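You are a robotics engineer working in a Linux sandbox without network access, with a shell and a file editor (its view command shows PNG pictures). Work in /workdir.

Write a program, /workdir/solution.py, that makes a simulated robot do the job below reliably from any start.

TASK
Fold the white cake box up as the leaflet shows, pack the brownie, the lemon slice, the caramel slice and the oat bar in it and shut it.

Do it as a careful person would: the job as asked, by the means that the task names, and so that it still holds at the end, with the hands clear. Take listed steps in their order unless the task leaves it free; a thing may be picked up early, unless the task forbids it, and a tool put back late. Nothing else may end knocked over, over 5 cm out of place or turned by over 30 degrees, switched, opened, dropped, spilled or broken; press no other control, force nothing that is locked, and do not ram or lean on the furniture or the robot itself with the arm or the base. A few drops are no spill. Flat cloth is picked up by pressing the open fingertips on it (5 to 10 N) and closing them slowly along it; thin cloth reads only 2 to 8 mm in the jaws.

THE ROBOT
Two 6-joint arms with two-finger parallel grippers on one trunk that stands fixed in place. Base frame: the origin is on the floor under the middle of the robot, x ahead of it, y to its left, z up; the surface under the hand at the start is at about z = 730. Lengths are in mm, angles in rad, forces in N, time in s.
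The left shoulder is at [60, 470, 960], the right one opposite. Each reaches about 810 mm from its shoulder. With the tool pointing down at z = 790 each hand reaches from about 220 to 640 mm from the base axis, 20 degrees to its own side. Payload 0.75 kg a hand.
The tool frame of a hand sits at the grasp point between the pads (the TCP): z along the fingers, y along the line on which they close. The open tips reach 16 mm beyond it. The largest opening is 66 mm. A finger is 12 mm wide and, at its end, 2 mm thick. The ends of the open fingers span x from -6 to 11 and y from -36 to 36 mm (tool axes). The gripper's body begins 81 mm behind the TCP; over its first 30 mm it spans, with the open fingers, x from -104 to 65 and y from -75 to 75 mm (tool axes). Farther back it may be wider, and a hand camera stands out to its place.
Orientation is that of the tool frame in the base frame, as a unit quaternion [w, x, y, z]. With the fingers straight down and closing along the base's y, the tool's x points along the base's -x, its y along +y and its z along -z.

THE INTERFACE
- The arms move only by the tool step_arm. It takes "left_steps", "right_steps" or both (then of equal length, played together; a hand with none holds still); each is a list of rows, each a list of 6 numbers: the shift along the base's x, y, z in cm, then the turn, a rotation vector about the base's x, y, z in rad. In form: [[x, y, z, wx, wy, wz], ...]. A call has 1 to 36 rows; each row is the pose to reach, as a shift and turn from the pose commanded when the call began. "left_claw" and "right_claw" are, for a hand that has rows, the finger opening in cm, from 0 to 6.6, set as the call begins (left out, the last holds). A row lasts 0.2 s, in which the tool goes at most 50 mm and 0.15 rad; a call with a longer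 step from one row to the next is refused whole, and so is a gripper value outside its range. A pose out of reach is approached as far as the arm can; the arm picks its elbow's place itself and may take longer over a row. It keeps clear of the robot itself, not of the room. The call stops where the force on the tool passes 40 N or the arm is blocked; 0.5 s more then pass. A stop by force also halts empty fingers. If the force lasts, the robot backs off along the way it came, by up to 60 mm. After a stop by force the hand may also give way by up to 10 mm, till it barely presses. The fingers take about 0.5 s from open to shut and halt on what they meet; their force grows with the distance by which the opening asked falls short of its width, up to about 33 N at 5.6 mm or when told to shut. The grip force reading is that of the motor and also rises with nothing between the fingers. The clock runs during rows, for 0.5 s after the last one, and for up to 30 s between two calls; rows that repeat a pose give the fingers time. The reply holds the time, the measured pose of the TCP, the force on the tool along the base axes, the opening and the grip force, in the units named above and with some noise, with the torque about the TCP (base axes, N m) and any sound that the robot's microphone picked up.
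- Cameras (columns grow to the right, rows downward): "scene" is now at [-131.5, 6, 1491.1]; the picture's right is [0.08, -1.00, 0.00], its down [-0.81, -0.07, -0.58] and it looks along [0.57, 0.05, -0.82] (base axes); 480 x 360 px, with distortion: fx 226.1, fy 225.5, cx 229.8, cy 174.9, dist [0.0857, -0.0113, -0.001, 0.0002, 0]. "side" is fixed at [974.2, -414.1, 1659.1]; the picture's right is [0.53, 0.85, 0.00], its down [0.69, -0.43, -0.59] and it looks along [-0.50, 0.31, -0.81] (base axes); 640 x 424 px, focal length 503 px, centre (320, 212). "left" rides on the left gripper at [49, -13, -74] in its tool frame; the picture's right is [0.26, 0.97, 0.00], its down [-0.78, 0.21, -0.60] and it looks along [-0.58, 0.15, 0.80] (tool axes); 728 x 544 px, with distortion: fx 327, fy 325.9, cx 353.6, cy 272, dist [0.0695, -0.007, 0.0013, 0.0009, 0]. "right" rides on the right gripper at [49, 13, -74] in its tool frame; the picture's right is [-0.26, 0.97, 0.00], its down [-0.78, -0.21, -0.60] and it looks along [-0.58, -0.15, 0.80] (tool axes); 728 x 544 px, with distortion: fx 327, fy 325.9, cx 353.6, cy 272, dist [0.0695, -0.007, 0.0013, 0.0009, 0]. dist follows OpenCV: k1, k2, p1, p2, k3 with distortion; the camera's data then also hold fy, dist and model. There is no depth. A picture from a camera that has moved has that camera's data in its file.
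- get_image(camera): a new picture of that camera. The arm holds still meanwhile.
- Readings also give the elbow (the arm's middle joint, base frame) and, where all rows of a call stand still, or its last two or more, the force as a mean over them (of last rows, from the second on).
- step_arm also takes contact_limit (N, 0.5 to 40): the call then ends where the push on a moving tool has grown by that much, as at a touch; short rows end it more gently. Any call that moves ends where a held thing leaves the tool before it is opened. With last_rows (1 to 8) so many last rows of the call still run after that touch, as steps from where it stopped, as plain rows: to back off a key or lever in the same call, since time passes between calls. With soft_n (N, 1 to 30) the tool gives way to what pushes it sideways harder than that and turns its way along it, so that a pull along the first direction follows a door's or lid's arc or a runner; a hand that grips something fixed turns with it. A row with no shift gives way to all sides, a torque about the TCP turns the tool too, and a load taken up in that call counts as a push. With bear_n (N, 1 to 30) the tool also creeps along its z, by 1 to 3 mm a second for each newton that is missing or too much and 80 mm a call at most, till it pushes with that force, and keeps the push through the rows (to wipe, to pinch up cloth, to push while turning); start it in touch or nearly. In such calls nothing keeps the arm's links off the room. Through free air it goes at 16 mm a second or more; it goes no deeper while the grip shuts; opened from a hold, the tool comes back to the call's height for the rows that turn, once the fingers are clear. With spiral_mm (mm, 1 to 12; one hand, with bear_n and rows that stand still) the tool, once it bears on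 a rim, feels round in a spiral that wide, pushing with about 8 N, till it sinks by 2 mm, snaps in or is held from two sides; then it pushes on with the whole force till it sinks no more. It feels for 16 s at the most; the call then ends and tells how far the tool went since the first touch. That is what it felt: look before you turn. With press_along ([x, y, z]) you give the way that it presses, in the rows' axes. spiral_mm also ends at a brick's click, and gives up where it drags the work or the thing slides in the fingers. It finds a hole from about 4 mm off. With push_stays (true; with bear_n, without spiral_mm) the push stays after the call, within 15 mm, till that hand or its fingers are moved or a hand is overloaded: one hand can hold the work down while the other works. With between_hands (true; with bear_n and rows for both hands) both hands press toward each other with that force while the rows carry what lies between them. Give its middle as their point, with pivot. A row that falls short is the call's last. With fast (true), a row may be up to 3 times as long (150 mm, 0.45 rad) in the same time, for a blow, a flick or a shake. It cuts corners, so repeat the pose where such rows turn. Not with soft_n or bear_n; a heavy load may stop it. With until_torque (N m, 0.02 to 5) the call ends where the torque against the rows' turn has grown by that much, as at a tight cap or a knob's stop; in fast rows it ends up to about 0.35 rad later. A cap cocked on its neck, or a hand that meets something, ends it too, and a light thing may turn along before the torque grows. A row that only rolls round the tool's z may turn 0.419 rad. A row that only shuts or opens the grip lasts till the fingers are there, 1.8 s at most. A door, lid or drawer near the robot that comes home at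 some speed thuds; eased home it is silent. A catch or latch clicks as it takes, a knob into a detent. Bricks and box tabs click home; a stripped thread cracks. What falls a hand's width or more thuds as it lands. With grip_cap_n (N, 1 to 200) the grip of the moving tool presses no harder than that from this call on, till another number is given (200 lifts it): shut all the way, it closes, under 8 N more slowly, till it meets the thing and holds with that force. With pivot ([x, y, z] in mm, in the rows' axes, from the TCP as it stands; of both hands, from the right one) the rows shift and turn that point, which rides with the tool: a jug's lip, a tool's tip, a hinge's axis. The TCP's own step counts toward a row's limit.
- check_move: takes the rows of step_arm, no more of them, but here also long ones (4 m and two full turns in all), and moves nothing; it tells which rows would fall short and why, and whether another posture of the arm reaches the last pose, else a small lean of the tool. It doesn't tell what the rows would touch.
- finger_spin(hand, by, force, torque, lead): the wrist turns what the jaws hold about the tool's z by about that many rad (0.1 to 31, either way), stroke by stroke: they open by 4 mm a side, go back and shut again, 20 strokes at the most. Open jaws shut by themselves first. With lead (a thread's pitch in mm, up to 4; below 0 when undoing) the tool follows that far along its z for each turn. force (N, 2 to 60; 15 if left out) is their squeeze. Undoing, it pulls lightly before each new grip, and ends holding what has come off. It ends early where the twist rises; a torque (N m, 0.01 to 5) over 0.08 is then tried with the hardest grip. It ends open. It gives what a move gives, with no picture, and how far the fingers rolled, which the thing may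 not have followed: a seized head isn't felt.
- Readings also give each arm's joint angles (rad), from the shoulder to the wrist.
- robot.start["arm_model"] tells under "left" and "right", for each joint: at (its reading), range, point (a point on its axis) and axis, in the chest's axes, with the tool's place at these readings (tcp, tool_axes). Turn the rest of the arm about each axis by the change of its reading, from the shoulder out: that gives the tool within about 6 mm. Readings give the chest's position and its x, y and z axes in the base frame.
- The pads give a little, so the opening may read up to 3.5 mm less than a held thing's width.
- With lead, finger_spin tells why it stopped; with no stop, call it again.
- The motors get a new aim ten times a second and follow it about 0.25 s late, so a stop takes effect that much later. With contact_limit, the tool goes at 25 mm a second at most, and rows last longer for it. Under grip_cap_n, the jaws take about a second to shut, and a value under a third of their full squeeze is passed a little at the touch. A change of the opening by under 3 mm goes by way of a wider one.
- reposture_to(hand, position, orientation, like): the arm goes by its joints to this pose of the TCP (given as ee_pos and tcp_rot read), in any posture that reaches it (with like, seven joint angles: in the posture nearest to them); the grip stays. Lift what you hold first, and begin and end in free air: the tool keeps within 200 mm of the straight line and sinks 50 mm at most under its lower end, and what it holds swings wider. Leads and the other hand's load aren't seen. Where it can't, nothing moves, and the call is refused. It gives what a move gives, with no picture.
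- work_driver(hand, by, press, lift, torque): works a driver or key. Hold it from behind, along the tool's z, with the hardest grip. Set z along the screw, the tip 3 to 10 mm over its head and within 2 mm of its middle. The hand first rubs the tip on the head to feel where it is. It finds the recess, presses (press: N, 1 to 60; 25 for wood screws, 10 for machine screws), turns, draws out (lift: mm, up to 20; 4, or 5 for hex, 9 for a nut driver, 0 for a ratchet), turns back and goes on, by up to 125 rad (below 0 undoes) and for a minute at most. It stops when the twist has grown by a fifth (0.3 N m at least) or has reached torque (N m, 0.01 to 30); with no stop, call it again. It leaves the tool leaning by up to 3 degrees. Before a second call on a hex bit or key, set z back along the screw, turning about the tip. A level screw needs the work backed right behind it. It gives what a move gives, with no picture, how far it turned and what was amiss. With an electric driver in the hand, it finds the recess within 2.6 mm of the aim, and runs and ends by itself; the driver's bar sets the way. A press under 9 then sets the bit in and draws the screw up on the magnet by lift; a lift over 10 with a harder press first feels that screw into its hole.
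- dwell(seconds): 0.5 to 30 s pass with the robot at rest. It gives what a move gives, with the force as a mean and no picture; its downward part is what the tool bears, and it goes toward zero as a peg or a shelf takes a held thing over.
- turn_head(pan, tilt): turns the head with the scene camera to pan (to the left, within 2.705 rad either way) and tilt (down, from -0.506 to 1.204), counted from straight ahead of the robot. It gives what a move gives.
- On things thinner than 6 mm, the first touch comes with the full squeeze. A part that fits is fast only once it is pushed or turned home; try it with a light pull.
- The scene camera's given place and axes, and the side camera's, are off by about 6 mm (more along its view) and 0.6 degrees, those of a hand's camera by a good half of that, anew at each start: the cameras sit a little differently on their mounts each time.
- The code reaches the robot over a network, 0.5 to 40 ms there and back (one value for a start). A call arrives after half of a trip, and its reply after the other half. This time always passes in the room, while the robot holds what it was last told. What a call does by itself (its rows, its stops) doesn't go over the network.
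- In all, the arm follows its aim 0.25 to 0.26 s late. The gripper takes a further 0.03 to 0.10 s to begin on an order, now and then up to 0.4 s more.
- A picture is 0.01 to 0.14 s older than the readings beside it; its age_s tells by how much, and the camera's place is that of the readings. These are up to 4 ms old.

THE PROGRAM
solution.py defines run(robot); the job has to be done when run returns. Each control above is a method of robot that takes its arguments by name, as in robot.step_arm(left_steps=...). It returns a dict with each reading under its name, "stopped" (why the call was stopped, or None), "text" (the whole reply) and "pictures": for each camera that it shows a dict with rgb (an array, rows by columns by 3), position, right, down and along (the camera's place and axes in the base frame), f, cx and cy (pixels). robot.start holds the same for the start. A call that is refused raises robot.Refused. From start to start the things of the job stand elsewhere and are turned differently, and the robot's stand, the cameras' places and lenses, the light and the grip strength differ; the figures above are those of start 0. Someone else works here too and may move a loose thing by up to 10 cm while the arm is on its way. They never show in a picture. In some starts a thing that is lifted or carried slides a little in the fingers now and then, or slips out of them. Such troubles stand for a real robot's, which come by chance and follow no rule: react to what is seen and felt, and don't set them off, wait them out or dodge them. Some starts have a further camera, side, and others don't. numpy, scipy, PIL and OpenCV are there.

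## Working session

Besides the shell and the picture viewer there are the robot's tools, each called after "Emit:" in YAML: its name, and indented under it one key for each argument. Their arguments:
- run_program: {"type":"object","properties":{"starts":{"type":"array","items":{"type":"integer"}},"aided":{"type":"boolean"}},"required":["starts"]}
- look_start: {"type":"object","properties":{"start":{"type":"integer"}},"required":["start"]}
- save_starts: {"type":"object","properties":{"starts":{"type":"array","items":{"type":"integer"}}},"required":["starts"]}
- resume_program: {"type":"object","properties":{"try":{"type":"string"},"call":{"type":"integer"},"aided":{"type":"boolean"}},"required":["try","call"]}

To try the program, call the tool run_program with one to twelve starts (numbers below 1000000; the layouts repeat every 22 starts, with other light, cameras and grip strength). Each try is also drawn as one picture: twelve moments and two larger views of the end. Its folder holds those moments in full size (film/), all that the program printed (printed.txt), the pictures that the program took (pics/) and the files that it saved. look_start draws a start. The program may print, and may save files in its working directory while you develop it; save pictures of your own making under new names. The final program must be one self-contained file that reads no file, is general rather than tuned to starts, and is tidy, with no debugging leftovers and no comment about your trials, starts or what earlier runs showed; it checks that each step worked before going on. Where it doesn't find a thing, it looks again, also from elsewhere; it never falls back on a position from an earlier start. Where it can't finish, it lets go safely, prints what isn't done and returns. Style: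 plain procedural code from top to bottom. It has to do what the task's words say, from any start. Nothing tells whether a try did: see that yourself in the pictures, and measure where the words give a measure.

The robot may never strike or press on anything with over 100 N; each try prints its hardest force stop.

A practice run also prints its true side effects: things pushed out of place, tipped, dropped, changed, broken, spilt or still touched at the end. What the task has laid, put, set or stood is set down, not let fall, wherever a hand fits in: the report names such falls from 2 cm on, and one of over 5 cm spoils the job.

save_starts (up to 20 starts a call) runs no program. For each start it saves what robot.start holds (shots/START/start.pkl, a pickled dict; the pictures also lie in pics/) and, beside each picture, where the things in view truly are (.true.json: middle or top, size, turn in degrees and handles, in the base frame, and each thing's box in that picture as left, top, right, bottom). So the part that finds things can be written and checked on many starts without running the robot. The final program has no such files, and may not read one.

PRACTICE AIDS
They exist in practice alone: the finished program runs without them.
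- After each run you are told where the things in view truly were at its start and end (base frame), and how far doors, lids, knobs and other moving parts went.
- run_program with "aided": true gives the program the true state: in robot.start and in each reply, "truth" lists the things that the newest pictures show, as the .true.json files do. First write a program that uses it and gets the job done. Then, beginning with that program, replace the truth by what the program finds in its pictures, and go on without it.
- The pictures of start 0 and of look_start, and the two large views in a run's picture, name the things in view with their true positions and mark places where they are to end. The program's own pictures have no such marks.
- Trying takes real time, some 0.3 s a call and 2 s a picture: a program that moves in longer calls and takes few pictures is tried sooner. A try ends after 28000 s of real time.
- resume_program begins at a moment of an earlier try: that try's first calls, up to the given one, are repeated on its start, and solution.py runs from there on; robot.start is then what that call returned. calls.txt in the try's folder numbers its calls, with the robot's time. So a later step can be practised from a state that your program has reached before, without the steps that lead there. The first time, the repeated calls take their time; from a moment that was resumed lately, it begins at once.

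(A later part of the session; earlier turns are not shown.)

```bash
cd /workdir && cat src/c_cal.py src/d_cake.py src/e_work.py
```

```text
# ---------------------------------------------------------------- calibration

# The corners of the tray and how far ahead the table is free.
ROOM = {}
JOINT_SPREAD = vec(0.02, 0.02, 0.02, 0.05, 0.05, 0.05)
MOUNT_SPREAD = vec(4, 4, 4, 0.006, 0.006, 0.006)

# The outline of the open fingers' ends as a hand's camera sees it, in the tool's axes.
FINGER_EDGES = np.array([[(-10.5, 33, -30), (-5.1, 33, 0)], [(-5.1, 33, 0), (4.9, 33, 0)],
                         [(4.9, 34, 0), (10, 39.4, -20)]])
FINGER_EDGES = np.r_[FINGER_EDGES, FINGER_EDGES[:, ::-1] * vec(1, -1, 1)]


def finger_pixels(view, mount, onward=0.0):
    shares = vec(0.3, 0.5, 0.7)[:, None, None] + onward
    points = (FINGER_EDGES[:, 0] * (1 - shares) + FINGER_EDGES[:, 1] * shares).reshape(-1, 3)
    return project(nudged(dict(view, position=view["seat"][0], axes=view["seat"][1]), mount), points)


def finger_outline(views):
    """The pixels of the fingers' outline in the mean of a hand's views, and the weighted way across it at each."""
    mean = np.mean([view["rgb"][..., 0] for view in views], axis=0)
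    state = np.zeros(6)
    for reach in (40, 25, 15, 8, 4):
        pixels = finger_pixels(views[0], state * MOUNT_SPREAD)
        along = finger_pixels(views[0], state * MOUNT_SPREAD, 0.01) - pixels
        across = along[:, ::-1] * vec(1, -1) / np.linalg.norm(along, axis=1, keepdims=True)
        steps = np.arange(-reach, reach, 0.1)
        light = sample(mean, pixels[:, None] + across[:, None] * steps[:, None])
        off = steps[15 + np.argmax(light[:, 30:] - light[:, :-30], axis=1), None]
        pixels, across = pixels + across * off, across / np.sqrt(1 + (3 * off / reach) ** 2)
        state = settle(lambda values: np.r_[values, np.sum(
            (finger_pixels(views[0], values * MOUNT_SPREAD) - pixels) * across, axis=1)], state, 2)[0]
    return views[0], pixels, across


def sighting(view, reaches):
    """The view with its camera's pose in the box's frame, as the flat blank shows it; None if it doesn't."""
    position, axes = camera_pose(view, ARM[view["camera"]]["offset"], ARM[view["camera"]]["mount"])
    seen = dict(view, position=position, axes=axes)
    seen = nudged(seen, fit_edges([seen], BOX, BOX * 0, CAMERA_PLAY * reaches[0] * 0.6, reaches, ALL_PANELS)[2][0])
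    shown, due = support([seen], BOX, ALL_PANELS)
    if shown < max(0.72 * due, 60):
        return None
    turn = rot_z(-BOX[0])
    return dict(view, in_box=(turn @ (seen["position"] - vec(*BOX[-2:], 0)), turn @ seen["axes"]))


def solve_errors(sightings, fingers):
    """Sets the errors of the joints and camera mounts and the box's pose so that they explain the sightings.

    Gives by how much each sighting still misses, as a multiple of what is usual.
    """
    spread = np.r_[JOINT_SPREAD, MOUNT_SPREAD, JOINT_SPREAD, MOUNT_SPREAD, 0.02, 15, 15]

    def misses(state):
        values = state * spread
        errors = dict(zip(HANDS, values[:24].reshape(2, 2, 6)))
        turn, origin = rot_z(BOX[0] + values[24]), vec(*(BOX[-2:] + values[25:]), 0)
        rows = []
        for seen in sightings:
            position, axes = camera_pose(seen, *errors[seen["camera"]])
            rows.append(np.r_[position - origin - turn @ seen["in_box"][0],
                              rotvec(axes @ (turn @ seen["in_box"][1]).T)] / (1.5 * CAMERA_PLAY))
        for view, pixels, across in fingers:
            rows.extend(np.sum((finger_pixels(view, errors[view["camera"]][1]) - pixels) * across, axis=1).reshape(-1, 6))
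        return np.array(rows)

    state, weights = np.zeros(len(spread)), 1
    for _ in range(5):
        state = settle(lambda values: np.r_[values, (weights * misses(values)).ravel()], state)[0]
        squares = np.mean(misses(state) ** 2, axis=1)
        weights = 1 / np.sqrt(1 + squares[:, None] / 4)
    values = state * spread
    for hand, (offset, mount) in zip(HANDS, values[:24].reshape(2, 2, 6)):
        ARM[hand]["offset"], ARM[hand]["mount"] = offset, mount
    BOX[[0, -2, -1]] += values[24:]
    return np.sqrt(squares[:len(sightings)])


def viewpoints(hand, count):
    """Safe poses, as unlike each other as can be, from which a hand's camera sees the blank."""
    target = vec(*BOX[-2:], TABLE) + rot_z(BOX[0]) @ vec(0, 100 * SIGN[hand] - 30, 0)
    target[0] = max(target[0], 340)
    bearing = np.arctan2(*(target - SHOULDER[hand])[1::-1]) / DEG
    poses, joints = [parked(hand)], [inverse(hand, *parked(hand))]
    for swing, lean, roll, distance in itertools.product((-60, -30, 0, 30, 60), (0, 20, 35, 50),
                                                         range(-120, 121, 30), (180, 240, 300)):
        tool = tool_frame(bearing + swing, lean, roll)
        sight = tool @ vec(-0.5, 0, 0.87)
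        point = target - sight * distance - tool @ vec(45, 0, -90)
        corners, q = point + HAND_CORNERS @ tool.T, inverse(hand, point, tool)
        if (sight[2] < -0.6 and 250 < stretch(hand, point, tool) < 570 and 0.5 < q[4] < 2.0 and abs(q[5]) < 2.3
                and np.all(corners > (200, -520, TABLE + 80)) and np.all(corners[:, 0] < ROOM["depth"] - 30)):
            poses.append((point, tool))
            joints.append(q)
    joints = np.array(joints) * vec(3, 3, 3, 1.5, 1.5, 1)
    apart = np.linalg.norm(joints[:, None] - joints, axis=2)
    chosen, tour = [0], [0]
    for _ in range(count):
        chosen.append(apart[chosen[1:] or chosen].min(axis=0).argmax())
    while set(chosen) - set(tour):
        tour.append(min(set(chosen) - set(tour), key=lambda index: apart[tour[-1], index]))
    return [poses[index] for index in tour[1:]]


def survey(robot):
    """Finds the blank, the tray and the free table with the scene camera; gives the view."""
    for pan, tilt in ((0.05, 0.9), (0.3, 0.8), (-0.25, 1.0)):
        read(robot.turn_head(pan=pan, tilt=tilt))
        view = take(robot, "scene")
        box = find_box(view, np.r_[BOX[:-2], 400, -100], np.arange(-90, 91, 5) * DEG)
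        tray = find_tray(view)
        if box is not None and tray is not None:
            BOX[:] = box
            ROOM.update(tray=tray, depth=free_depth(view, box, tray))
            return view
    raise GiveUp("the blank or the tray of cakes is not to be seen")


def calibrate(robot):
    """Measures the errors of the arms and cameras against the flat blank."""
    for _ in range(3):
        survey(robot)
        before, views, fingers = BOX.copy(), [], []
        for hand in HANDS:
            for pose in viewpoints(hand, 10):
                travel(robot, {hand: pose}, claws={hand: 66})
                views.append(take(robot, hand))
            travel(robot, {hand: parked(hand)})
            own = [view for view in views if view["camera"] == hand]
            fingers.append(finger_outline(own))
            ARM[hand]["fingers"] = np.uint8(np.mean([view["hidden"] for view in own], axis=0) > 0.6)
        scene = survey(robot)
        if np.linalg.norm(BOX[-2:] - before[-2:]) > 4 or abs(BOX[0] - before[0]) > DEG:
            continue
        for reaches in ((36, 26, 16, 10, 6, 4, 3), (12, 7, 4, 3)):
            sightings = [seen for seen in (sighting(view, reaches) for view in views) if seen]
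            misses = solve_errors(sightings, fingers)
        good = [seen["camera"] for seen, miss in zip(sightings, misses) if miss < 2.5]
        for hand in HANDS:
            ARM[hand]["aim"] = pose_of(hand)
        if min(good.count(hand) for hand in HANDS) >= 5:
            change = fit_edges([scene], BOX, BOX * 0, 2 * MOUNT_SPREAD, (10, 6, 3, 2), ALL_PANELS)[2][0]
            SCENE_ERROR[:] += change
            survey(robot)
            return
    raise GiveUp("the hands' cameras don't agree on where the blank lies")


# ---------------------------------------------------------------- seeing the cakes

# Each cake's length, width and height, and its colours from matt to glossy. A colour is the
# logarithm of red, of green over red and of blue over red, less those of the table's wood.
CAKES = {"brownie": (vec(49, 39, 23), [(-1.5, 0.12, 0.46), (-0.92, -0.02, 0.26), (-0.88, 0.11, 0.43)]),
         "lemon slice": (vec(64, 38, 21), [(0.3, 0.07, -0.65), (0.3, 0.09, -0.3)]),
         "caramel slice": (vec(64, 38, 22), [(-0.6, -0.18, -0.06), (-0.48, -0.09, 0.1)]),
         "oat bar": (vec(73.5, 37, 22), [(0.07, -0.16, -0.4), (0.2, -0.11, -0.17)])}
OTHER_COLOURS = [(0, 0, 0), (-0.4, -0.02, -0.05), (0.1, 0.11, 0.3), (0.25, 0.22, 0.56), (-0.4, 0.24, 0.62)]
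CAKE_FLOOR = TABLE + 3.5


def cake_edges(view, size, poses):
    """How plainly the picture shows the top and foot edges of a cake of this size at each pose (x, y, turn)."""
    outs = np.repeat([EX, EY, -EX, -EY], 7, axis=0)
    rim = (outs + np.cross(outs, EZ) * np.tile(np.linspace(-0.8, 0.8, 7), 4)[:, None]) * size / 2
    turns = Rotation.from_rotvec(-poses[:, 2:] * EZ).as_matrix()
    feet, outs = rim @ turns + np.c_[poses[:, :2], np.full(len(poses), CAKE_FLOOR)][:, None], outs @ turns
    sight = view["position"] - feet
    step = outs * (0.7 + np.linalg.norm(sight, axis=2, keepdims=True) / view["focal"][0])
    plain = []
    for points in (feet + EZ * size[2], feet):
        inside, outside = (np.log(4 + np.array([sample(view["rgb"][..., c], pixels) for c in range(3)]))
                           for pixels in (project(view, points - step), project(view, points + step)))
        plain.append(np.tanh(np.linalg.norm(inside - outside, axis=0) / 0.5))
    facing = 0.5 * (np.sum(sight * outs, axis=2) > 0)
    return np.sum(plain[0] + facing * plain[1], axis=1) / np.sum(1 + facing, axis=1)


def find_cake(view, name, near, radius, enough):
    """A cake's x, y and turn, sought by its colour and shape within radius of near; None if it doesn't show."""
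    size, colours = CAKES[name]
    span = np.arange(-radius - 60, radius + 61, 2.0)
    cells, top = np.dstack(np.meshgrid(span, span, 0, indexing="ij")), vec(*near[:2], CAKE_FLOOR + size[2])
    pixels = project(view, cells + top)
    rgb = np.dstack([sample(view["rgb"][..., c], pixels, view["wood"][c]) for c in range(3)])
    colour = np.log((cv2.medianBlur(rgb, 3) + 3) / view["wood"])
    colour[..., 1:] -= colour[..., :1]
    own, rival, other = (np.linalg.norm((colour[:, :, None] - known) / vec(0.3, 0.06, 0.14), axis=3).min(axis=2)
                         for known in (colours, sum((CAKES[key][1] for key in CAKES if key != name), []), OTHER_COLOURS))
    like = np.float32(np.clip(1 + (rival - own) / 1.5, 0, 1) * (own < other))
    if view["camera"] in HANDS:
        like[sample(ARM[view["camera"]]["fingers"], pixels) > 0] = 0.2
    patch, sight = cells[abs(span) < 61][:, abs(span) < 61], view["position"] - top
    found = []
    for turn in np.arange(0, 180, 7.5) * DEG:
        layers = [(abs((patch - sight * depth / (sight[2] + depth)) @ rot_z(turn)) - size / 2)[..., :2].max(axis=2)
                  for depth in np.linspace(0, size[2], 3)]
        body, ring = layers[0] < 0, abs(np.min(layers, axis=0) - 6) < 4
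        scores = cv2.filter2D(like, -1, body / body.sum() - ring / ring.sum()) * (np.linalg.norm(cells, axis=2) <= radius)
        found.append((scores.max(), *(near[:2] + cells.reshape(-1, 3)[scores.argmax(), :2]), turn))
    score, *pose = max(found)
    if score < enough:
        return None
    for step in (1.0, 0.3):
        poses = pose + np.array(list(itertools.product(range(-3, 4), repeat=3))) * vec(1, 1, 2 * DEG) * step
        pose = poses[cake_edges(view, size, poses).argmax()]
    return pose


# ---------------------------------------------------------------- working at the box

def angle(name):
    """A panel's angle as last seen, in degrees."""
    return BOX[INDEX[name]] / DEG


def expect(angles):
    """Sets the angles (degrees) that panels should have now; the next look starts from them."""
    BOX[[INDEX[name] for name in angles]] = vec(*angles.values()) * DEG


def pointing(along, across):
    """The tool frame whose fingers point along one direction and close along the other."""
    z = unit(along)
    y = unit(across - z * (across @ z))
    return np.column_stack([np.cross(y, z), y, z])


def slanted(toward_x, toward_y, across):
    """Fingers that slant from straight down by these degrees toward x and y."""
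    return pointing(vec(np.tan(toward_x * DEG), np.tan(toward_y * DEG), -1), across)


def at(point, tool, push=(0, 0, 0), finger=0.0):
    """The pose that brings the fingertips to a point of the box's frame and pushes there.

    With finger, it is the one fingertip that far along the tool's y that does so.
    """
    turn = rot_z(BOX[0])
    lever, push = turn @ tool @ EY * finger, turn @ push
    return vec(*BOX[-2:], TABLE) + turn @ point - lever, turn @ tool, np.r_[push, np.cross(lever, push) / 1000]


def headroom():
    """A height at which the fingertips pass over the box."""
    return max(placed(panel_frames(BOX), EDGE_OWNER, EDGE_POINT)[:, 2].max() - TABLE + 25, 60)


def aside():
    """Where the left hand waits while the right one works alone."""
    return at((0, 350, 140), slanted(0, -15, EY))


def hold(robot, hand, point, tool, force):
    """Holds the box down with a hand's shut fingers, unless they do so there already."""
    pose, aim = at(point, tool, -force * EZ), ARM[hand]["aim"]
    if len(aim) < 3 or aim[2][2] > -force / 2 or np.linalg.norm(aim[0] - pose[0]) > 12:
        travel(robot, {hand: at(point + 9 * EZ, tool)}, headroom() + 20, {hand: 0})
        move(robot, {hand: [at(point, tool), pose]}, 4)


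def rise(robot, height, hands=HANDS):
    move(robot, {hand: [ARM[hand]["aim"][:2], raised(ARM[hand]["aim"], height)] for hand in hands})


def let_go(robot):
    """Opens jaws that have something between them, draws both hands up out of the work and parks them."""
    claws = {hand: 66 for hand in HANDS if ARM[hand]["width"] > 1}
    for hand in HANDS * 2:
        point, tool = pose_of(hand)
        try:
            move(robot, {hand: [ARM[hand]["aim"][:2]] * 2}, claws=claws, grip_cap_n=200)
            if np.linalg.norm(point - parked(hand)[0]) > 40:
                move(robot, {hand: [(point + 14 * EZ, tool), (point + 14 * EZ - 50 * tool[:, 2], tool)]}, 15)
                travel(robot, {hand: parked(hand)}, headroom() + 40)
        except (Stopped, robot.Refused):
            continue
    reset_arms(robot)


def attempt(robot, action, *arguments):
    """Does an action; if the robot stops it on the way, the hands let go. Tells whether it went undisturbed."""
    try:
        action(robot, *arguments)
        if not any(ARM[hand]["unsure"] for hand in HANDS):
            return True
    except (Stopped, robot.Refused):
        pass
    let_go(robot)
    return False


def believe(views, guess, moved):
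    """Takes over the box's state from the views, if they show the box and the moved panels well."""
    box, doubt, seen = track(views, guess, moved)
    shown, due = support(seen, box, ALL_PANELS)
    if (shown < max(0.6 * due, 20) or max(doubt[-2:]) > 1.5
            or any(np.dot(support(seen, box, family([name])), (1, -0.4)) < -2 for name in moved)):
        return False
    BOX[:] = box
    return True


def look_round(robot, moved):
    """Finds the box anew: first with the scene camera, then from three sides with the hands."""
    height = 270 if "lid" in moved or "back" in moved else max(headroom() + 20, 130)
    for _ in range(2):
        travel(robot, {hand: parked(hand) for hand in HANDS}, height)
        views = [take(robot, "scene")]
        guess = find_box(views[0], BOX, BOX[0] + np.arange(-45, 46, 5) * DEG)
        if guess is not None:
            BOX[:] = guess
        for hand, point, tool in (("right", (0, -250), slanted(0, 10, -EX)), ("right", (0, -90), slanted(0, 5, -EX)),
                                  ("left", (-50, 160), slanted(5, -20, EX))):
            travel(robot, {hand: at((*point, height), tool)}, claws={hand: 66})
            views.append(take(robot, hand))
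            travel(robot, {hand: raised(parked(hand), height)})
        if believe(views, BOX, moved):
            return
    raise GiveUp("the box can't be made out")


def look(robot, hand, pose, moved):
    """Looks at the box from a pose, and from elsewhere if that doesn't show it well."""
    travel(robot, {hand: pose}, pose[0][2] - TABLE, {hand: 66})
    if not believe([take(robot, hand)], BOX, moved):
        look_round(robot, moved)


def lies_at(place, within):
    return np.linalg.norm(BOX[-2:] - place[:2]) < within and abs(BOX[0] - place[2]) < within / 200


def pressing(hand, spot, height, push=(0, 0, 0)):
    """A pose for shut fingers on or over a spot of the blank, leaning as far as the arm's reach asks."""
    point = at((*spot, height), DOWN)[0]
    away = (point - SHOULDER[hand])[:2]
    lean = np.arcsin(np.clip((np.linalg.norm(away) - 520) / 216, 0.1, 0.68)) / DEG
    return point, tool_frame(np.arctan2(*away[::-1]) / DEG, lean, 80 * SIGN[hand]), np.r_[push, 0, 0, 0]


def drag_blank(robot, place):
    """Slides the flat blank with the fingertips of both hands, first away from the tray and the leaflet."""
    spots = {hand: (np.clip(330 - at((0, y, 0), DOWN)[0][0], -30, 50), y) for hand, y in zip(HANDS, (120, -170))}
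    travel(robot, {hand: pressing(hand, spots[hand], 12) for hand in HANDS}, 90, {hand: 0 for hand in HANDS})
    move(robot, {hand: [pressing(hand, spots[hand], 2), pressing(hand, spots[hand], 2, -8 * EZ)] for hand in HANDS}, 5)
    start = BOX[[-2, -1, 0]]
    corner = np.r_[np.minimum(start, place)[:2], (start[2] + place[2]) / 2]
    ways = {hand: [ARM[hand]["aim"]] for hand in HANDS}
    for stage in (corner, place):
        BOX[[-2, -1, 0]] = stage
        for hand in HANDS:
            onward = pressing(hand, spots[hand], 2)[0] - ways[hand][-1][0]
            if np.linalg.norm(onward) > 3:
                ways[hand].append(pressing(hand, spots[hand], 2, 3.5 * unit(onward) - 8 * EZ))
    move(robot, {hand: ways[hand] + ways[hand][-1:] * (5 - len(ways[hand])) for hand in HANDS}, 8)
    move(robot, {hand: [pressing(hand, spots[hand], height) for height in (2, 70)] for hand in HANDS}, 12)


def carry_box(robot, place):
    """Slides the box by its far wall."""
    def grip(height):
        return at((101.6, -35, height), slanted(0, 18, -EX))

    travel(robot, {"right": grip(70), "left": aside()}, headroom(), {"right": 44})
    move(robot, {"right": [grip(28)]}, 12)
    move(robot, {"right": [grip(28)] * 5}, claws={"right": 0}, grip_cap_n=20)
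    BOX[[-2, -1, 0]] = place
    move(robot, {"right": [grip(28)] * 2}, 8)
    move(robot, {"right": [grip(28)] * 3 + [grip(70)]}, 15, {"right": 30}, grip_cap_n=200)


def bring_box(robot, place, within):
    """Brings the box to a place (x, y, turn), unless it is that near to it already."""
    for _ in range(5):
        if lies_at(place, within):
            return
        attempt(robot, carry_box if angle("far wall") > 70 else drag_blank, place)
        look(robot, "right", at((0, -90, headroom() + 20), slanted(0, 0, -EX)), {})
        within += 2
    raise GiveUp("the box can't be slid to where the hands can work on it")
```

```bash
cd /workdir && cat src/f_fold.py
```

```text
# ---------------------------------------------------------------- folding

def hinge(name, station):
    """A point so far along a panel's crease, the way and length that the flat panel leads off, and how to turn the jaws."""
    crease, out = PANELS[INDEX[name]][2:4]
    across, along = (-EX, EY) if out[0] else (EY, EX)
    crease, out = vec(*crease, 0) + along * station, vec(*out, 0)
    steps = np.arange(0, 60, 0.25)
    return crease, out, steps[PLAN[blank_cell(crease + np.outer(steps, out))] == INDEX[name]].max(), across


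def prise(robot, name, station):
    """Lifts the edge of a panel off the table with the right hand.

    One fingertip pins the card at the crease, the other closes on the panel's edge,
    and the hand tips over the first one.
    """
    def pose(lean, opening, force=0, height=0, inward=0, leverage=1):
        point, tool, push = at(crease + (BOARD + height) * EZ - 2 * out, pointing(out * np.tan(lean * DEG) - EZ, across),
                               -force * EZ - inward * out, -(out @ across) * opening / 2)
        return point, tool, push * vec(1, 1, 1, leverage, leverage, leverage)

    crease, out, length, across = hinge(name, station)
    span = length * np.cos(angle(name) * DEG) + 1
    level, wide = -2.6 / span / DEG, span + 9
    force = np.interp(stretch("right", *pose(0, span)[:2]), (270, 420), (17, 22))
    travel(robot, {"right": pose(level, wide, 0, 8)}, 60, {"right": wide})
    move(robot, {"right": [pose(level, wide), pose(level, wide, 10, leverage=0), pose(level, wide, force, leverage=0.4)]}, 3)
    move(robot, {"right": [pose(level, span, force, 0, 3, 0.4)] * 3}, 4, {"right": span - 12}, grip_cap_n=14)
    move(robot, {"right": [pose(lean, span, np.interp(lean, (20, 40), (force, 10)), 0, 3)
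                           for lean in range(0, 41, 4)]}, 8)
    robot.dwell(seconds=2)
    move(robot, {"right": [pose(40, span, 0, 2)]}, claws={"right": span + 2})
    move(robot, {"right": [pose(40, 66, 0, 5), pose(level, 66, 0, 30)]}, 30, {"right": 66}, grip_cap_n=200)


def sweep(robot, hand, name, station, slant, end, force, bias=(0, 0, 0)):
    """Folds a lifted panel over to the angle end with the inside of a finger and holds it there to set."""
    def pose(fold, gap=0, load=1):
        along, face = (out * np.cos(a * DEG) + EZ * np.sin(a * DEG) for a in (fold, fold + 90))
        point = crease + BOARD / 2 * (EZ - face) + length * along - 11 * (EZ if fold < 90 else along) + gap * out
        tool = pointing(out * np.tan(np.interp(fold, (40, 90), (-10, 0)) * DEG) + EY * np.tan(slant * DEG) - EZ, across)
        push = (face * np.interp(fold, (start, min(start + 20, end - 13), end - 12, end), (0, 5, 5, force))
                - along * np.interp(fold, (35, 60), (5, 0)) + bias)
        return at(np.maximum(point, (-np.inf, -np.inf, 3)), tool, load * push, (out @ across) * 33)

    crease, out, length, across = hinge(name, station)
    start = min(angle(name), 80)
    beside = pose(start, 6, 0)
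    travel(robot, {hand: (beside[0] + 30 * EZ, beside[1])}, claws={hand: 66})
    move(robot, {hand: [beside] + [pose(fold) for fold in np.r_[start, np.linspace(start, end, 28)]]}, 8)
    robot.dwell(seconds=10)
    clear = pose(min(90, end - 20), 10, 0)
    move(robot, {hand: [pose(fold, 0, 0) for fold in (150, 130, 110, 90) if fold < end] + [clear, raised(clear, 75)]}, 15)


def fold_panel(robot, name, place, holder, stations, wanted, end):
    """Folds a wall, a wing or the flap up until it stays at the wanted angle or beyond.

    The left hand holds the box as holder says. The stations are where along the crease the
    right hand lifts the edge and where it folds the panel over.
    """
    crease, out, _, across = hinge(name, stations[0])
    moved = {name: (0, 130), **{panel[0]: (-45, 5) for panel in PANELS if panel[1] == name}}
    force = {"far wall": 12, "flap": 5}.get(name, 7)
    for _ in range(12):
        look(robot, "right", at(crease + 10 * out + 75 * EZ, slanted(0, 0, across)), moved)
        if angle(name) >= wanted:
            return
        if not lies_at(place, 25):
            bring_box(robot, place, 12)
        elif not attempt(robot, hold, "left", *holder):
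            look_round(robot, moved)
        elif angle(name) < 14:
            attempt(robot, prise, name, stations[0])
        elif attempt(robot, sweep, "right", name, stations[1], 20 * (name == "far wall"), end, force):
            end, force, wanted = end + 1, min(force + 4, 15), wanted - 1
    raise GiveUp("the " + name + " is not folded up")


def push_ear(robot, side, pusher, start, end):
    """Folds the ear on a hand's side from the angle start to end and holds it there, while the other hand holds the wall."""
    def pose(hand, outward, onward, height=30):
        lean = 48 if (hand, side) == ("left", "far") else 45
        return at((SIDES[side] * (101.6 + outward), SIGN[hand] * (83 + onward), height),
                  slanted(0, -SIGN[hand] * lean, SIGN[hand] * EX))

    holder, grip = ("left", -20) if pusher == "right" else ("right", -55)
    outside, opening = np.clip(16 - start, 24, 38), 3 + 37 * np.tan((180 - end) * DEG)
    travel(robot, {holder: pose(holder, 0, grip, 80), pusher: pose(pusher, outside, 28, 80)}, 100, {holder: 50, pusher: 0})
    move(robot, {holder: [pose(holder, 0, grip, 25)]}, 12)
    move(robot, {holder: [pose(holder, 0, grip, 25)] * 3}, claws={holder: 0}, grip_cap_n=200)
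    move(robot, {pusher: [pose(pusher, outside, 28), pose(pusher, -20, 28), pose(pusher, -32, 15)]}, 8)
    move(robot, {pusher: [pose(pusher, -20, 15)] + [pose(pusher, -7, onward) for onward in (15, 0, -10, -20, -33)]},
         15, {pusher: 52})
    move(robot, {pusher: [pose(pusher, BOARD / 2 - opening / 2, -33)] * 2}, 15, {pusher: opening})
    robot.dwell(seconds=10)
    move(robot, {pusher: [pose(pusher, -12, onward) for onward in (-33, -20, -10, 0, 10)] + [pose(pusher, -12, 22, 80)]},
         8, {pusher: 52})
    move(robot, {holder: [pose(holder, 0, grip, 25)] * 2 + [pose(holder, 0, grip, 80)]}, 15, {holder: 40})


def fold_ear(robot, side, pusher, place):
    ear = side + (" front ear" if pusher == "left" else " back ear")
    for end in (148, 150, 152, 154):
        bring_box(robot, place, 12)
        attempt(robot, push_ear, side, pusher, angle(ear), end)
        travel(robot, {"left": aside()})
        look(robot, "right", at((SIDES[side] * 65, -75, 95), slanted(0, 0, -EX)), {side + " wall": (70, 110), ear: (-45, 120)})
        if angle(ear) > 72:
            return
    raise GiveUp("the " + ear + " is not folded in")


def hold_base(robot):
    hold(robot, "right", vec(20, -40, BOARD), tool_frame(70, 35, -90), 13)


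def crease_front(robot):
    """Takes the end of the front wall in the left hand, creases it upright and then lifts the wall by it."""
    def pose(wall, slope, push=0, back=0, way=0):
        ray, along, off = (vec(0, np.cos(a * DEG), np.sin(a * DEG)) for a in (wall, slope, way))
        return at(vec(-55, 86.6, BOARD / 2) + 58 * ray + 22 * along + back * off, pointing(-along, EY), push * EZ)

    lies = angle("front") + angle("top") + angle("inner")
    start = max(angle("front"), 5), np.clip(lies, 50, 92)
    hold_base(robot)
    travel(robot, {"left": pose(*start, 0, 35, lies)}, 70, {"left": 60})
    move(robot, {"left": [pose(*start)]}, 6)
    move(robot, {"left": [pose(*start)] * 5}, claws={"left": 0}, grip_cap_n=200)
    for first, last in (((*start, -5), (0, 92, -5)), ((0, 92, 4), (48, 92, 4))):
        move(robot, {"left": [pose(*stage) for stage in np.linspace(first, last, 12)]})
        robot.dwell(seconds=10)
    move(robot, {"left": [pose(27, 78)]}, 4)
    move(robot, {"left": [pose(27, 78)] * 3 + [pose(27, 78, 0, 55, 80)]}, 10, {"left": 66})


def roll_front(robot):
    """Stands the front wall up with one left finger; then the other strokes its end down over the ears."""
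    def pose(y, z, slant, sideways=0, opening=66, force=0):
        return at((-56, y, z), slanted(sideways, -slant, EY), -force * EZ, opening / 2)

    start = angle("front") * DEG
    y, z = 97 + 58 * np.cos(start), max(58 * np.sin(start) - 9, 3)
    overhang = max(52 * np.cos(start + (angle("top") + angle("inner")) * DEG), 0)
    travel(robot, {"left": pose(y + overhang, z + 30, 47)}, headroom(), {"left": 66})
    move(robot, {"left": [pose(y, z, 47), pose(y - 18, z, 47)] + [
        pose(88 + 48 * np.cos(fold), 48 * np.sin(fold), 45) for fold in np.linspace(np.arctan2(z, y - 106), np.pi / 2, 10)]}, 8)
    move(robot, {"left": [pose(88, 48, slant) for slant in (50, 55, 60, 65, 70)]})
    move(robot, {"left": [pose(88, 48, 70, 0, 34)] * 2}, claws={"left": 34})
    move(robot, {"left": [pose(88, 47, 45, 0, 34), pose(88, 38, 25, 15, 34), pose(88, 28, 3, 20, 34)]}, 3)
    move(robot, {"left": [pose(88, 28, 3, 20, 20)]}, 10, {"left": 20})
    move(robot, {"left": [pose(88, 15, 3, 20, 20, 6)]}, 3)


def lock_front(robot):
    """Doubles the front wall over and pinches it with the left hand; the right presses its tabs into the slots."""
    def press(height, force=0):
        return at((84, 82, height), tool_frame(120, 10, 0), -force * EZ)

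    pinch = at((-56, 83.2, 15), slanted(20, 0, EY), -5 * EZ)
    hold_base(robot)
    roll_front(robot)
    move(robot, {"left": [pinch] * 5}, claws={"left": 0}, grip_cap_n=200)
    travel(robot, {"right": press(66)}, 80, {"right": 14})
    move(robot, {"right": [press(56, force) for force in (0, 10, 10, 18, 18)]}, 3)
    move(robot, {"left": [pinch] * 5}, claws={"left": 0}, grip_cap_n=5)
    for force in range(22, 41, 3):
        move(robot, {"right": [press(55, force)] * 4})
        if force > 27 and ARM["right"]["force"][2] > 32 or ARM["right"]["force"][2] > 35:
            break
    move(robot, {"left": [pinch] * 8}, claws={"left": 66}, grip_cap_n=200)
    move(robot, {"left": [at(point, slanted(20, 0, EY)) for point in ((-56, 83, 15), (-76, 83, 70), (-100, 130, 110))]}, 15)
    rise(robot, 100, ["right"])


def fold_front(robot, place):
    """Raises the front wall and rolls it over until both tabs have clicked into their slots."""
    moved = {"front": (0, 96), "top": (0, 96), "inner": (0, 130)}
    SOUNDS.clear()
    for _ in range(16):
        if angle("front") + angle("top") + angle("inner") < 12:
            bring_box(robot, place, 15)
            travel(robot, {"left": aside()})
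            attempt(robot, prise, "inner", -15)
            look(robot, "right", at((-40, 150, 90), slanted(0, 14, EY)), {"inner": (0, 40)})
            continue
        if angle("front") < 12 or angle("top") + angle("inner") < 35:
            bring_box(robot, np.maximum(place, (0, -160, 0)), 15)
            attempt(robot, crease_front)
        else:
            bring_box(robot, vec(365, -138, 3 * DEG), 18)
            attempt(robot, lock_front)
        if " ".join(SOUNDS).count("click") >= 2:
            expect({"front": 89.5, "top": 80, "inner": 99, "near front ear": 90, "far front ear": 90})
            LOCKED.extend(family(["top", "near front ear", "far front ear"]))
            moved = {"front": (40, 90)}
        travel(robot, {"right": at((60, -150, 100), slanted(0, 25, EY))}, 100)
        look(robot, "left", at((-60, 135, 125), slanted(0, -18, EY)), moved)
        if LOCKED and angle("front") > 80:
            expect({"front": 89.5})
            LOCKED.append(INDEX["front"])
            return
    raise GiveUp("the front wall's tabs are not locked")


def raise_lid(robot):
    """Pinches both wings square, and raises the back wall and the lid by the near one."""
    def pose(x, fold, height=0):
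        along, face = (vec(0, -np.cos(a * DEG), np.sin(a * DEG)) for a in (fold, fold + 90))
        return at(vec(x, -86.5, BOARD / 2) + 150 * along + (22 + height) * face, slanted(0, 25 - 0.65 * fold, -EX))

    start = max(angle("back"), 0)
    hold_front(robot)
    for x in (96.5, -96.5):
        move(robot, {"right": [raised(ARM["right"]["aim"], headroom()), pose(x, start, 50), pose(x, start)]},
             claws={"right": 40})
        move(robot, {"right": [pose(x, start)] * 8}, claws={"right": 0}, grip_cap_n=14)
        if x < 0:
            move(robot, {"right": [pose(x, fold) for fold in np.linspace(start, 85, 18)]})
            robot.dwell(seconds=10)
        move(robot, {"right": [ARM["right"]["aim"]] * 3}, claws={"right": 30}, grip_cap_n=200)
    rise(robot, 250, ["right"])


def hold_front(robot):
    hold(robot, "left", vec(0, 76, 54), tool_frame(-90, 50, 90), 13)


def fold_lid(robot, place):
    """Folds the lid's wings and flap in."""
    holder = vec(-20, -55, BOARD), tool_frame(-70, 38, 90), 18
    bring_box(robot, place, 10)
    for side in SIDES:
        fold_panel(robot, side + " wing", place, holder, (-235, -205), 91, 157)
    fold_panel(robot, "flap", place, holder, (0, 0), 52, 100)


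def fold_back(robot, place):
    """Raises the back wall with the lid."""
    bring_box(robot, place, 10)
    for _ in range(3):
        attempt(robot, raise_lid)
        look(robot, "right", at((-40, -190, 250), slanted(0, 0, EY)), {"back": (0, 90)})
        if angle("back") > 14:
            return
    raise GiveUp("the back wall is not raised")
```

```bash
cd /workdir && cat src/g_pack.py src/h_run.py; cat dev/dbg.py; cat b.sh r.sh s.sh l.sh
```

```text
# ---------------------------------------------------------------- packing

# The cakes are soft: the jaws close by no more than this on them.
SQUEEZE = 7.0
REACH = 584


def obstacles(cakes):
    """The walls and these cakes as blocks: the foot's middle, the turn, and half length, half width and height."""
    walls = [((0, 83), (104, 6, 54)), ((-101.6, 0), (2, 88, 53)), ((101.6, 0), (2, 88, 53)),
             ((-72, -84), (30, 2, 51)), ((72, -84), (30, 2, 51))]
    return ([(at((*spot, 0), DOWN)[0], BOX[0], size) for spot, size in walls]
            + [(vec(*pose[:2], CAKE_FLOOR), pose[2], CAKES[name][0] / (2, 2, 1)) for name, pose in cakes.items()])


def clearance(points, blocks):
    return min((abs((points - foot) @ rot_z(turn)) - size).max(axis=1).min() for foot, turn, size in blocks)


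def hand_outline(point, tool, opening):
    """Points on the outside of the fingers and the camera."""
    fingers = [(x * (6 + 0.22 * up), y * (opening / 2 + 2 + 0.35 * up), -up)
               for x in (1, -1) for y in (1, -1) for up in range(0, 61, 10)]
    return point + np.array(fingers + [(x, y, -77) for x in (40, 62) for y in (-40, 0, 40)]) @ tool.T


def grasp_pose(spot, heading, lean, tilt=0.0):
    """The left hand round a cake, leaning along it and tilted across it (degrees)."""
    tool = rot_z(heading) @ rot(EX * tilt * DEG) @ tool_frame(0, lean, 0)
    return vec(*spot[:2], CAKE_FLOOR + 11 + 15 * abs(tool[2, 1])) + 7 * tool[:, 2], tool


def choose_place(name, heading, lean, width, packed):
    """The cost and the spot of the best of six places in the box for a cake that is held so."""
    size = CAKES[name][0]
    length = size[0] + size[1] - width
    rim = np.array([(x * width, y * length, 5) for x in (-0.5, 0, 0.5) for y in (-0.5, -0.2, 0.2, 0.5)])
    choices = []
    for x, y in itertools.product((-50, 4, 56), (65 - length / 2, length / 2 - 74)):
        spot = at((x, y, 0), DOWN)[0]
        pose = grasp_pose(spot, heading, lean)
        points = np.r_[hand_outline(*pose, width + 8), spot + rim @ rot_z(-BOX[0])]
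        choices.append((3 * max(stretch("left", *pose) - REACH, 0) - 8 * min(clearance(points, obstacles(packed)), 6), *spot))
    return min(choices)[0], min(choices)[1:]


def choose_grasp(name, pose, others, packed):
    """How to hold a cake (heading, lean, tilt), the width that is gripped, the room round it, and where it goes."""
    blocks, choices = obstacles(others), []
    for across, lean in itertools.product((0, 1), range(0, 36, 3)):
        width = CAKES[name][0][1 - across]
        if width > 56:
            continue
        place_cost, spot = choose_place(name, BOX[0] - np.pi / 2, lean, width, packed)
        for heading, tilt in itertools.product(pose[2] + (across + vec(0, 2)) * np.pi / 2, range(-16, 17, 2)):
            point, tool = grasp_pose(pose, heading, lean, tilt)
            q = inverse("left", point, tool)
            if 0.3 < q[4] < 2.1 and abs(q[5]) < 2.6:
                room = min(clearance(hand_outline(point, tool, width), blocks), 20)
                cost = (place_cost + 3 * max(stretch("left", point, tool) - REACH, 0) + (abs(tilt) + 6) * (1 + 2 * across)
                        + 0.4 * lean + 5 * abs(q[5]) - 5 * min(room, 12) + max(250 - (point - 150 * tool[:, 2])[0], 0))
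                choices.append((cost, (heading, lean, tilt), width, room, spot))
    return min(choices)[1:]


def view_from_above(robot, spot, height):
    """A steep view of a spot of the table from the left hand's camera."""
    away = vec(*spot[:2], 0) - SHOULDER["left"] * vec(1, 1, 0)
    point = vec(*spot[:2], TABLE + height) - unit(away) * max(np.linalg.norm(away) - 530, 15)
    travel(robot, {"left": (point, tool_frame(np.arctan2(away[1], away[0]) / DEG, 0, 0))}, 110, {"left": 66})
    return take(robot, "left")


def seek_cake(robot, name):
    """Finds a cake, and those that lie next to it."""
    middle = ROOM["tray"].mean(axis=0)
    spot = ROOM.get(name, middle)
    for radius, height in ((190, 130), (190, 180), (320, 130), (320, 200), (0, 150)):
        view = view_from_above(robot, spot, height)
        pose = find_cake(view, name, spot, 110, 0.75)
        if pose is not None:
            others = {other: find_cake(view, other, pose, 90, 0.6) for other in CAKES if other != name}
            return pose, {other: seen for other, seen in others.items() if seen is not None}
        travel(robot, {"left": parked("left")})
        spot = find_cake(take(robot, "scene"), name, middle, radius, 0.4)
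        spot = middle if spot is None else spot
    raise GiveUp("the " + name + " is not to be seen")


def carrying_way(start, end, heading, lean, tilt):
    """The poses that take a cake from one spot to another: low, but over the other cakes and the walls."""
    bearings = [np.arctan2(spot[1] - SHOULDER["left"][1], spot[0] - SHOULDER["left"][0]) for spot in (start, end)]
    headings = bearings + wrap(vec(heading, BOX[0] - np.pi / 2) - bearings)
    way = []
    for x, y, turn, slant in np.linspace((*start[:2], headings[0], tilt), (*end[:2], headings[1], 0), 16):
        point, tool = grasp_pose((x, y), turn, lean, slant)
        outside = (abs(vec(x - BOX[-2], y - BOX[-1], 0) @ rot_z(BOX[0])) - (104, 88, 0)).max()
        way.append((point + EZ * np.interp(outside, (55, 85), (60, 33)), tool))
    return way


def move_cake(robot, name, pose, others, packed):
    """Picks a cake up with the left hand and sets it down in the box, unless it is found to have been moved."""
    for back, radius in (((10, 0, -80), 14), ((0, 0, -40), 5)):
        grasp, width, room, spot = choose_grasp(name, pose, others, packed)
        point, tool = grasp_pose(pose, *grasp)
        travel(robot, {"left": (point + tool @ back, tool)}, claws={"left": 66})
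        pose = find_cake(take(robot, "left"), name, pose, radius, 0.7)
        if pose is None:
            return
        ROOM[name] = pose
    if room < 2:
        raise GiveUp("there is no room for the fingers round the " + name)
    point, tool = grasp_pose(pose, *grasp)
    move(robot, {"left": [(point - 34 * tool[:, 2], tool)] * 2 + [(point, tool)] * 2}, 8,
         {"left": min(66, width + 1.5 * max(room, 5))})
    move(robot, {"left": [(point, tool)] * 4}, claws={"left": width + 4}, grip_cap_n=5)
    move(robot, {"left": [(point, tool)] * 6}, claws={"left": width - SQUEEZE})
    goal = grasp_pose(spot, BOX[0] - np.pi / 2, grasp[1])
    goal = vec(*goal[0][:2], point[2] - 0.5), goal[1]
    way = carrying_way(pose, spot, *grasp)
    for stage, step in ((way[:1], 10), (way[1:], 25), ([goal] * 3, 10)):
        move(robot, {"left": stage}, step, carrying=True)
        if ARM["left"]["grip"] < 1:
            raise Stopped("the " + name + " is not in the fingers")
    move(robot, {"left": [goal] * 4}, claws={"left": width + 8}, grip_cap_n=200)
    move(robot, {"left": [raised(goal, 90)]}, 12)


def cakes_in_box(robot):
    """Looks into the box; gives the poses of the cakes that lie in it."""
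    for _ in range(2):
        travel(robot, {"left": at((-20, 35, 130), slanted(3, -7, EX))}, 110, {"left": 66})
        view = take(robot, "left")
        if believe([view], BOX, {}):
            break
        look_round(robot, {})
    inside = {}
    for name in CAKES:
        pose = find_cake(view, name, BOX[-2:], 100, 0.55)
        if pose is not None and overhang(name, pose) < 25 and all(np.linalg.norm((pose - other)[:2]) > 20
                                                                  for other in inside.values()):
            inside[name] = pose
    return inside


def overhang(name, pose):
    """How far a cake reaches out of the part of the box's floor that the wings and the flap leave free."""
    middle = vec(*(pose[:2] - BOX[-2:]), 0) @ rot_z(BOX[0]) + 6 * EY
    return (abs(middle) + abs(rot_z(pose[2] - BOX[0])) @ CAKES[name][0] / 2 - (93, 78, 99)).max()


def pack(robot):
    """Packs the cakes, the farthest first, until a look into the box shows all four."""
    travel(robot, {hand: parked(hand) for hand in HANDS}, 130)
    scene = take(robot, "scene")
    for name in CAKES:
        pose = find_cake(scene, name, ROOM["tray"].mean(axis=0), 190, 0.4)
        ROOM[name] = ROOM["tray"].mean(axis=0) if pose is None else pose
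    for _ in range(14):
        inside = cakes_in_box(robot)
        missing = [name for name in CAKES if name not in inside or overhang(name, inside[name]) > 0]
        if not missing:
            return
        ROOM.update(inside)
        name = max(missing, key=lambda key: np.linalg.norm(ROOM[key][:2] - SHOULDER["left"][:2]) + 1000 * (key in inside))
        inside.pop(name, None)
        attempt(robot, move_cake, name, *seek_cake(robot, name), inside)
    raise GiveUp("not packed: " + ", ".join(missing))


# ---------------------------------------------------------------- shutting

def lower_lid(robot):
    """Swings the lid over with the right hand, tucks its flap in with the left and presses it home.

    From halfway on one right fingertip pins the box at the lid's crease, and the other sets the lid's angle.
    """
    def ray(fold):
        return vec(0, -np.cos(fold * DEG), np.sin(fold * DEG))

    def behind(back, lid, gap=0, down=0, onward=0, beyond=0, opening=66):
        reach = np.interp(back + lid, (70, 135), (145, 73)) + beyond
        point = vec(0, -86.5, BOARD / 2) + 51.1 * ray(back) + reach * ray(back + lid) + (BOARD / 2 + gap) * ray(back + lid - 90)
        lean = np.interp(back + lid, (25, 60, 90, 150, 190), (45, 60, 60, 30, -10))
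        return at(point - opening / 2 * ray(180 - lean), slanted(0, lean, EY), (0, onward, -down))

    def before(y, z, force=0):
        return at((0, y, z), tool_frame(-90, 65, 90), -force * EY)

    def tuck(lid, flap, reach, force=0):
        point = vec(0, -86.5, 52.5) + 163.7 * ray(90 + lid) + reach * ray(90 + lid + flap) + BOARD / 2 * ray(lid + flap)
        return before(*point[1:], force)

    back, lid = angle("back"), min(angle("lid"), 55)
    hold_front(robot)
    travel(robot, {"right": behind(back, lid, 25, beyond=35, opening=0)}, headroom(), {"right": 0})
    move(robot, {"right": [behind(fold, lid, gap, opening=0) for fold, gap in np.linspace((back, 18), (90, 0), 12)]}, 15)
    move(robot, {"right": [behind(90, lid)] * 2}, 35, {"right": 66})
    move(robot, {"right": [behind(90, fold) for fold in np.linspace(lid, 60, 12)] + [behind(90, 60, 0, 9, 2)] * 2}, 8)
    move(robot, {"left": [at((0, y, z), tool_frame(-90, 50, 90)) for y, z in ((76, 54), (78, 60), (135, 70))]
                 + [before(130, 135)]}, 15)
    move(robot, {"right": [behind(90, fold, 0, 9, 2) for fold in np.linspace(60, 70, 5)]})
    move(robot, {"left": [tuck(70, flap, 32, force) for flap, force in ((10, 0), (40, 0), (65, 0), (90, 4), (112, 6))],
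                 "right": [behind(90, 70, 0, 9, 2)] * 3 + [behind(90, 70, 0, 11, 3), behind(90, 70, 0, 13, 5)]}, 4)
    move(robot, {"right": [behind(90, fold, 0, 14, 5) for fold in (76, 83)],
                 "left": [tuck(76, 110, 25, 6), tuck(82, 101, 15, 6)]}, 3)
    move(robot, {"left": [before(90, 62), before(140, 66)], "right": [behind(90, 84, 0, 14, 2)]}, 8)
    move(robot, {"right": [behind(90, fold, 0, 15, 2) for fold in range(84, 93)]})
    robot.dwell(seconds=10)
    move(robot, {"right": [behind(90, 90), behind(90, 90, 80, beyond=-60), behind(90, 90, 150, beyond=-120)],
                 "left": [before(140, 120)]}, 8)


def shut(robot):
    """Shuts the lid, and sees that it stays shut with the hands clear."""
    for _ in range(4):
        attempt(robot, lower_lid)
        robot.dwell(seconds=10)
        expect({"back": 90, "lid": 91, "flap": 89, "near back ear": 90, "far back ear": 90})
        look_round(robot, {"back": (20, 90), "lid": (0, 94), "flap": (10, 110)})
        if angle("back") > 80 and angle("back") + angle("lid") > 174:
            return
    raise GiveUp("the lid is not shut")


def run(robot):
    read(robot.start)
    seat_cameras(robot.start)
    try:
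        reset_arms(robot)
        calibrate(robot)
        tray_edge = ROOM["tray"][:, 1].min()
        for_walls = vec(np.clip(ROOM["depth"] - 190, 380, 405), np.clip(tray_edge - 220, -175, -150), 0)
        for_front = vec(352, for_walls[1], 4 * DEG)
        for_lid = vec(380, np.clip(tray_edge - 108, -60, -45), 0)
        bring_box(robot, for_walls, 9)
        for side in SIDES:
            fold_panel(robot, side + " wall", for_walls, (vec(0, 100, BOARD), tool_frame(-70, 40, 0), 18), (-70, -55), 86, 150)
        rise(robot, 90)
        for side, place in (("near", vec(400, for_walls[1], 0)), ("far", for_front)):
            fold_ear(robot, side, "right", place)
            fold_ear(robot, side, "left", place)
        fold_front(robot, for_front)
        fold_lid(robot, for_lid + vec(24, -10, 0))
        fold_back(robot, for_lid)
        pack(robot)
        shut(robot)
        print("The box is folded, packed and shut.")
    except (GiveUp, Stopped, robot.Refused) as trouble:
        let_go(robot)
        print("Not finished:", trouble)
import pickle,time
np.set_printoptions(precision=1,suppress=True,linewidth=200)
LOG=[];TR={};ALLT={};REC=[];NC=[0];WATCH=[''];TRACE=[]
def log(*a):
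    LOG.append(f'{NC[0]}: '+' '.join(str(x) for x in a)); open('log.txt','w').write('\n'.join(LOG)+'\n')
TN={'front':'front wall','top':'wall top','inner':'inner wall','back':'back wall','lid':'lid','flap':'lid flap'}
for a,b in(('near','right'),('far','left')): TN.update({a+' wall':b+' side',a+' front ear':b+' front ear',a+' back ear':b+' back ear',a+' wing':b+' lid wing'})
SHORT='th F T I B L Fl Sn Efn Ebn Wn Sf Eff Ebf Wf x y'.split()
def true_box(T):
    b=np.full(len(BOX),np.nan)
    for k,n in TN.items():
        if 'white cake box '+n in T: b[INDEX[k]]=T['white cake box '+n]['now']*DEG
    t=T.get('white cake box')
    if t: b[0]=wrap((t['yaw']+180)*DEG);b[-2:]=t['centre'][:2]
    return b
def state(): return dict(ARM={h:dict(ARM[h]) for h in HANDS},BOX=BOX.copy(),SCENE_ERROR=SCENE_ERROR.copy(),ROOM=dict(ROOM),LOCKED=list(LOCKED))
class Spy:
    def __init__(s,r): s.r=r;s.start=r.start;s.Refused=r.Refused
    def __getattr__(s,n):
        def f(**k):
            NC[0]+=1
            try: r=getattr(s.r,n)(**k)
            except s.Refused as e: log('REFUSED',n,str(e)[:200]);raise
            if r.get('stopped'): log('STOP',r['stopped'][:150])
            for l in r['text'].splitlines():
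                if 'heard' in l or 'reach' in l: log(l[:200])
            if n=='get_image':
                TR.clear();TR.update({t['name']:t for t in r.get('truth',[])})
                ALLT.update(TR)
                REC.append(dict(state(),n=NC[0],cam=k['camera'],truth=dict(TR),pic={a:b for a,b in r['pictures'][k['camera']].items() if a!='rgb'}));pickle.dump(REC,open('rec.pkl','wb'))
            if TRACE and n in('step_arm','dwell'):
                read(r);log('     ',*[f"{h[0]} {pose_of(h)[0]-(0,0,730)} w{r[h+'_width']:.1f} g{r[h+'_grip_force']:.1f} F{ARM[h]['force']}" for h in TRACE])
            if WATCH[0] and n=='step_arm':
                t={t['name']:t for t in s.r.get_image(camera='side' if 'side' in s.start['pictures'] else 'scene')['truth']};NC[0]+=1
                log('   ',' '.join(f'{a}{x:.0f}' for a,x in zip(SHORT,true_box(t)/np.r_[np.full(15,DEG),1,1]) if a in WATCH[0].split() and x==x),*[f"{h[0]}:w{r[h+'_width']:.0f}" for h in HANDS if h+'_steps' in k])
            return r
        return f
def fmt(b,ref=None):
    v=np.r_[b[:-2]/DEG,b[-2:]]
    if ref is None: return ' '.join(f'{k}={x:.0f}' for k,x in zip(SHORT,v))
    return ' '.join(f'{k}{x:+.0f}' for k,x in zip(SHORT,v-np.r_[ref[:-2]/DEG,ref[-2:]]) if abs(x)>2.5)
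_believe=believe
def believe(views,guess,moved):
    t=time.time();REC[-1].update(moved=moved,nv=len(views),guess=guess.copy());pickle.dump(REC,open('rec.pkl','wb'))
    ok=_believe(views,guess,moved);T={}
    for r in REC[-len(views):]: T.update(r['truth'])
    tb=true_box(T);log('  see' if ok else '  UNSEEN',fmt(BOX),'| err',fmt(BOX,tb))
    if CHEAT and T:
        bad=abs(tb-BOX)>np.r_[np.full(len(PANELS),6*DEG),7,7];BOX[bad]=tb[bad];return True
    return ok
def loc(p): return (p-vec(*BOX[-2:],TABLE))@rot_z(BOX[0])
def st(): log('      ',loc(pose_of('left')[0]),ARM['left']['force'],loc(pose_of('right')[0]),ARM['right']['force'])
CHEAT=0
_attempt=attempt
def attempt(robot,action,*a):
    log(action.__name__,*[x for x in a if isinstance(x,(str,list))]);pickle.dump(state(),open(f'st{NC[0]}.pkl','wb'))
    return _attempt(robot,action,*a)
_run=run
def print(*a): log(*a)
def run(robot): _run(Spy(robot))
_find_cake=find_cake
def find_cake(view,name,near,radius,enough):
    p=_find_cake(view,name,near,radius,enough);t=TR.get(name)
    if t and radius!=90:
        d=np.linalg.norm(vec(*t['centre'][:2])-near[:2])
        if p is None and d<radius: log('  MISSED',name,t['centre'],t['tilt'],radius)
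        if p is not None:
            e=np.r_[p[:2]-t['centre'][:2],(p[2]/DEG-t['yaw']+90)%180-90]
            if abs(e).max()>(25 if view['camera']=='scene' else 4.5): log('  cake err',name,e,radius)
    return p
_cg=choose_grasp
def choose_grasp(*a):
    r=_cg(*a)
    if TRACE: log('  grasp',r[0][0]/DEG,r[0][1:],r[1],round(r[2],1),loc(vec(*r[3])))
    return r
cd /workdir; cat src/*.py dev/dbg.py "$@" > solution.py && python3 -m py_compile solution.py
# r.sh RUN CALL files...: builds a solution.py that restores the state of that moment and runs exp(robot)
cd /workdir; R=$(ls -d runs/$1*|head -1); N=$2; shift; shift
python3 - $R $N > /tmp/st.py <<'PY'
import sys,base64,pickle,zlib
S=pickle.load(open(f"{sys.argv[1]}/st{sys.argv[2]}.pkl","rb"))
for h in S['ARM']: S['ARM'][h].setdefault('fingers',pickle.load(open('dev/fingers.pkl','rb')))
print(f'''
def run(robot):
    import base64
    r=pickle.loads(__import__('zlib').decompress(base64.b64decode({base64.b64encode(zlib.compress(pickle.dumps(S)))!r})))
    for h in HANDS: ARM[h].update(r['ARM'][h])
    BOX[:]=r['BOX'];SCENE_ERROR[:]=r['SCENE_ERROR'];ROOM.update(r['ROOM']);LOCKED[:]=r.get('LOCKED',[]);NC[0]={sys.argv[2]}
    try: exp(Spy(robot))
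    except (GiveUp,Stopped) as e: log('FAIL',e)
def sync(robot,cam='side'):
    robot.get_image(camera=cam);t=true_box(TR);BOX[1:-2]=np.where(np.isnan(t),BOX,t)[1:-2];return t
def loc(p): return (p-vec(*BOX[-2:],TABLE))@rot_z(BOX[0])
''')
PY
./b.sh /tmp/st.py "$@"
# short form of the logs
cd /workdir; ./l.sh "$@" | python3 -c "
import sys,re
last={};out=''
for l in sys.stdin:
    l=l.strip();m=re.match(r'(\d+): (see|UNSEEN) (.*)\| err(.*)',l)
    if l.startswith('=='): out+='\n'+l+'\n';last={};continue
    if m:
        d={k:int(v) for k,v in re.findall(r'(\w+)=(-?\d+)',m[3])};ch=[f'{k}{v}' for k,v in d.items() if abs(v-last.get(k,0))>3.5];last.update({k:v for k,v in d.items() if abs(v-last.get(k,0))>3.5})
        e=[x for x in m[4].split() if abs(int(re.search(r'[+-]\d+',x)[0]))>(2 if x[0] in 'xyt' else 5)]
        out+=(' UNSEEN' if m[2]!='see' else '')+(' ['+' '.join(ch)+(' ERR '+' '.join(e) if e else '')+']' if ch or e else '')
    elif not l.endswith('hold left'): out+='; '+l.replace(': ',':',1)[:170]
print(out)"
cd /workdir; for N in ${@:-$(ls -d runs/*|tail -1|cut -c6-8)}; do for D in runs/$N*; do echo "== $D"; cat $D/log.txt | tr -s ' ' | sed 's/; the commanded pose is now the measured one//;s/, approached as far as the arm can//' | cut -c1-260; done; done
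```

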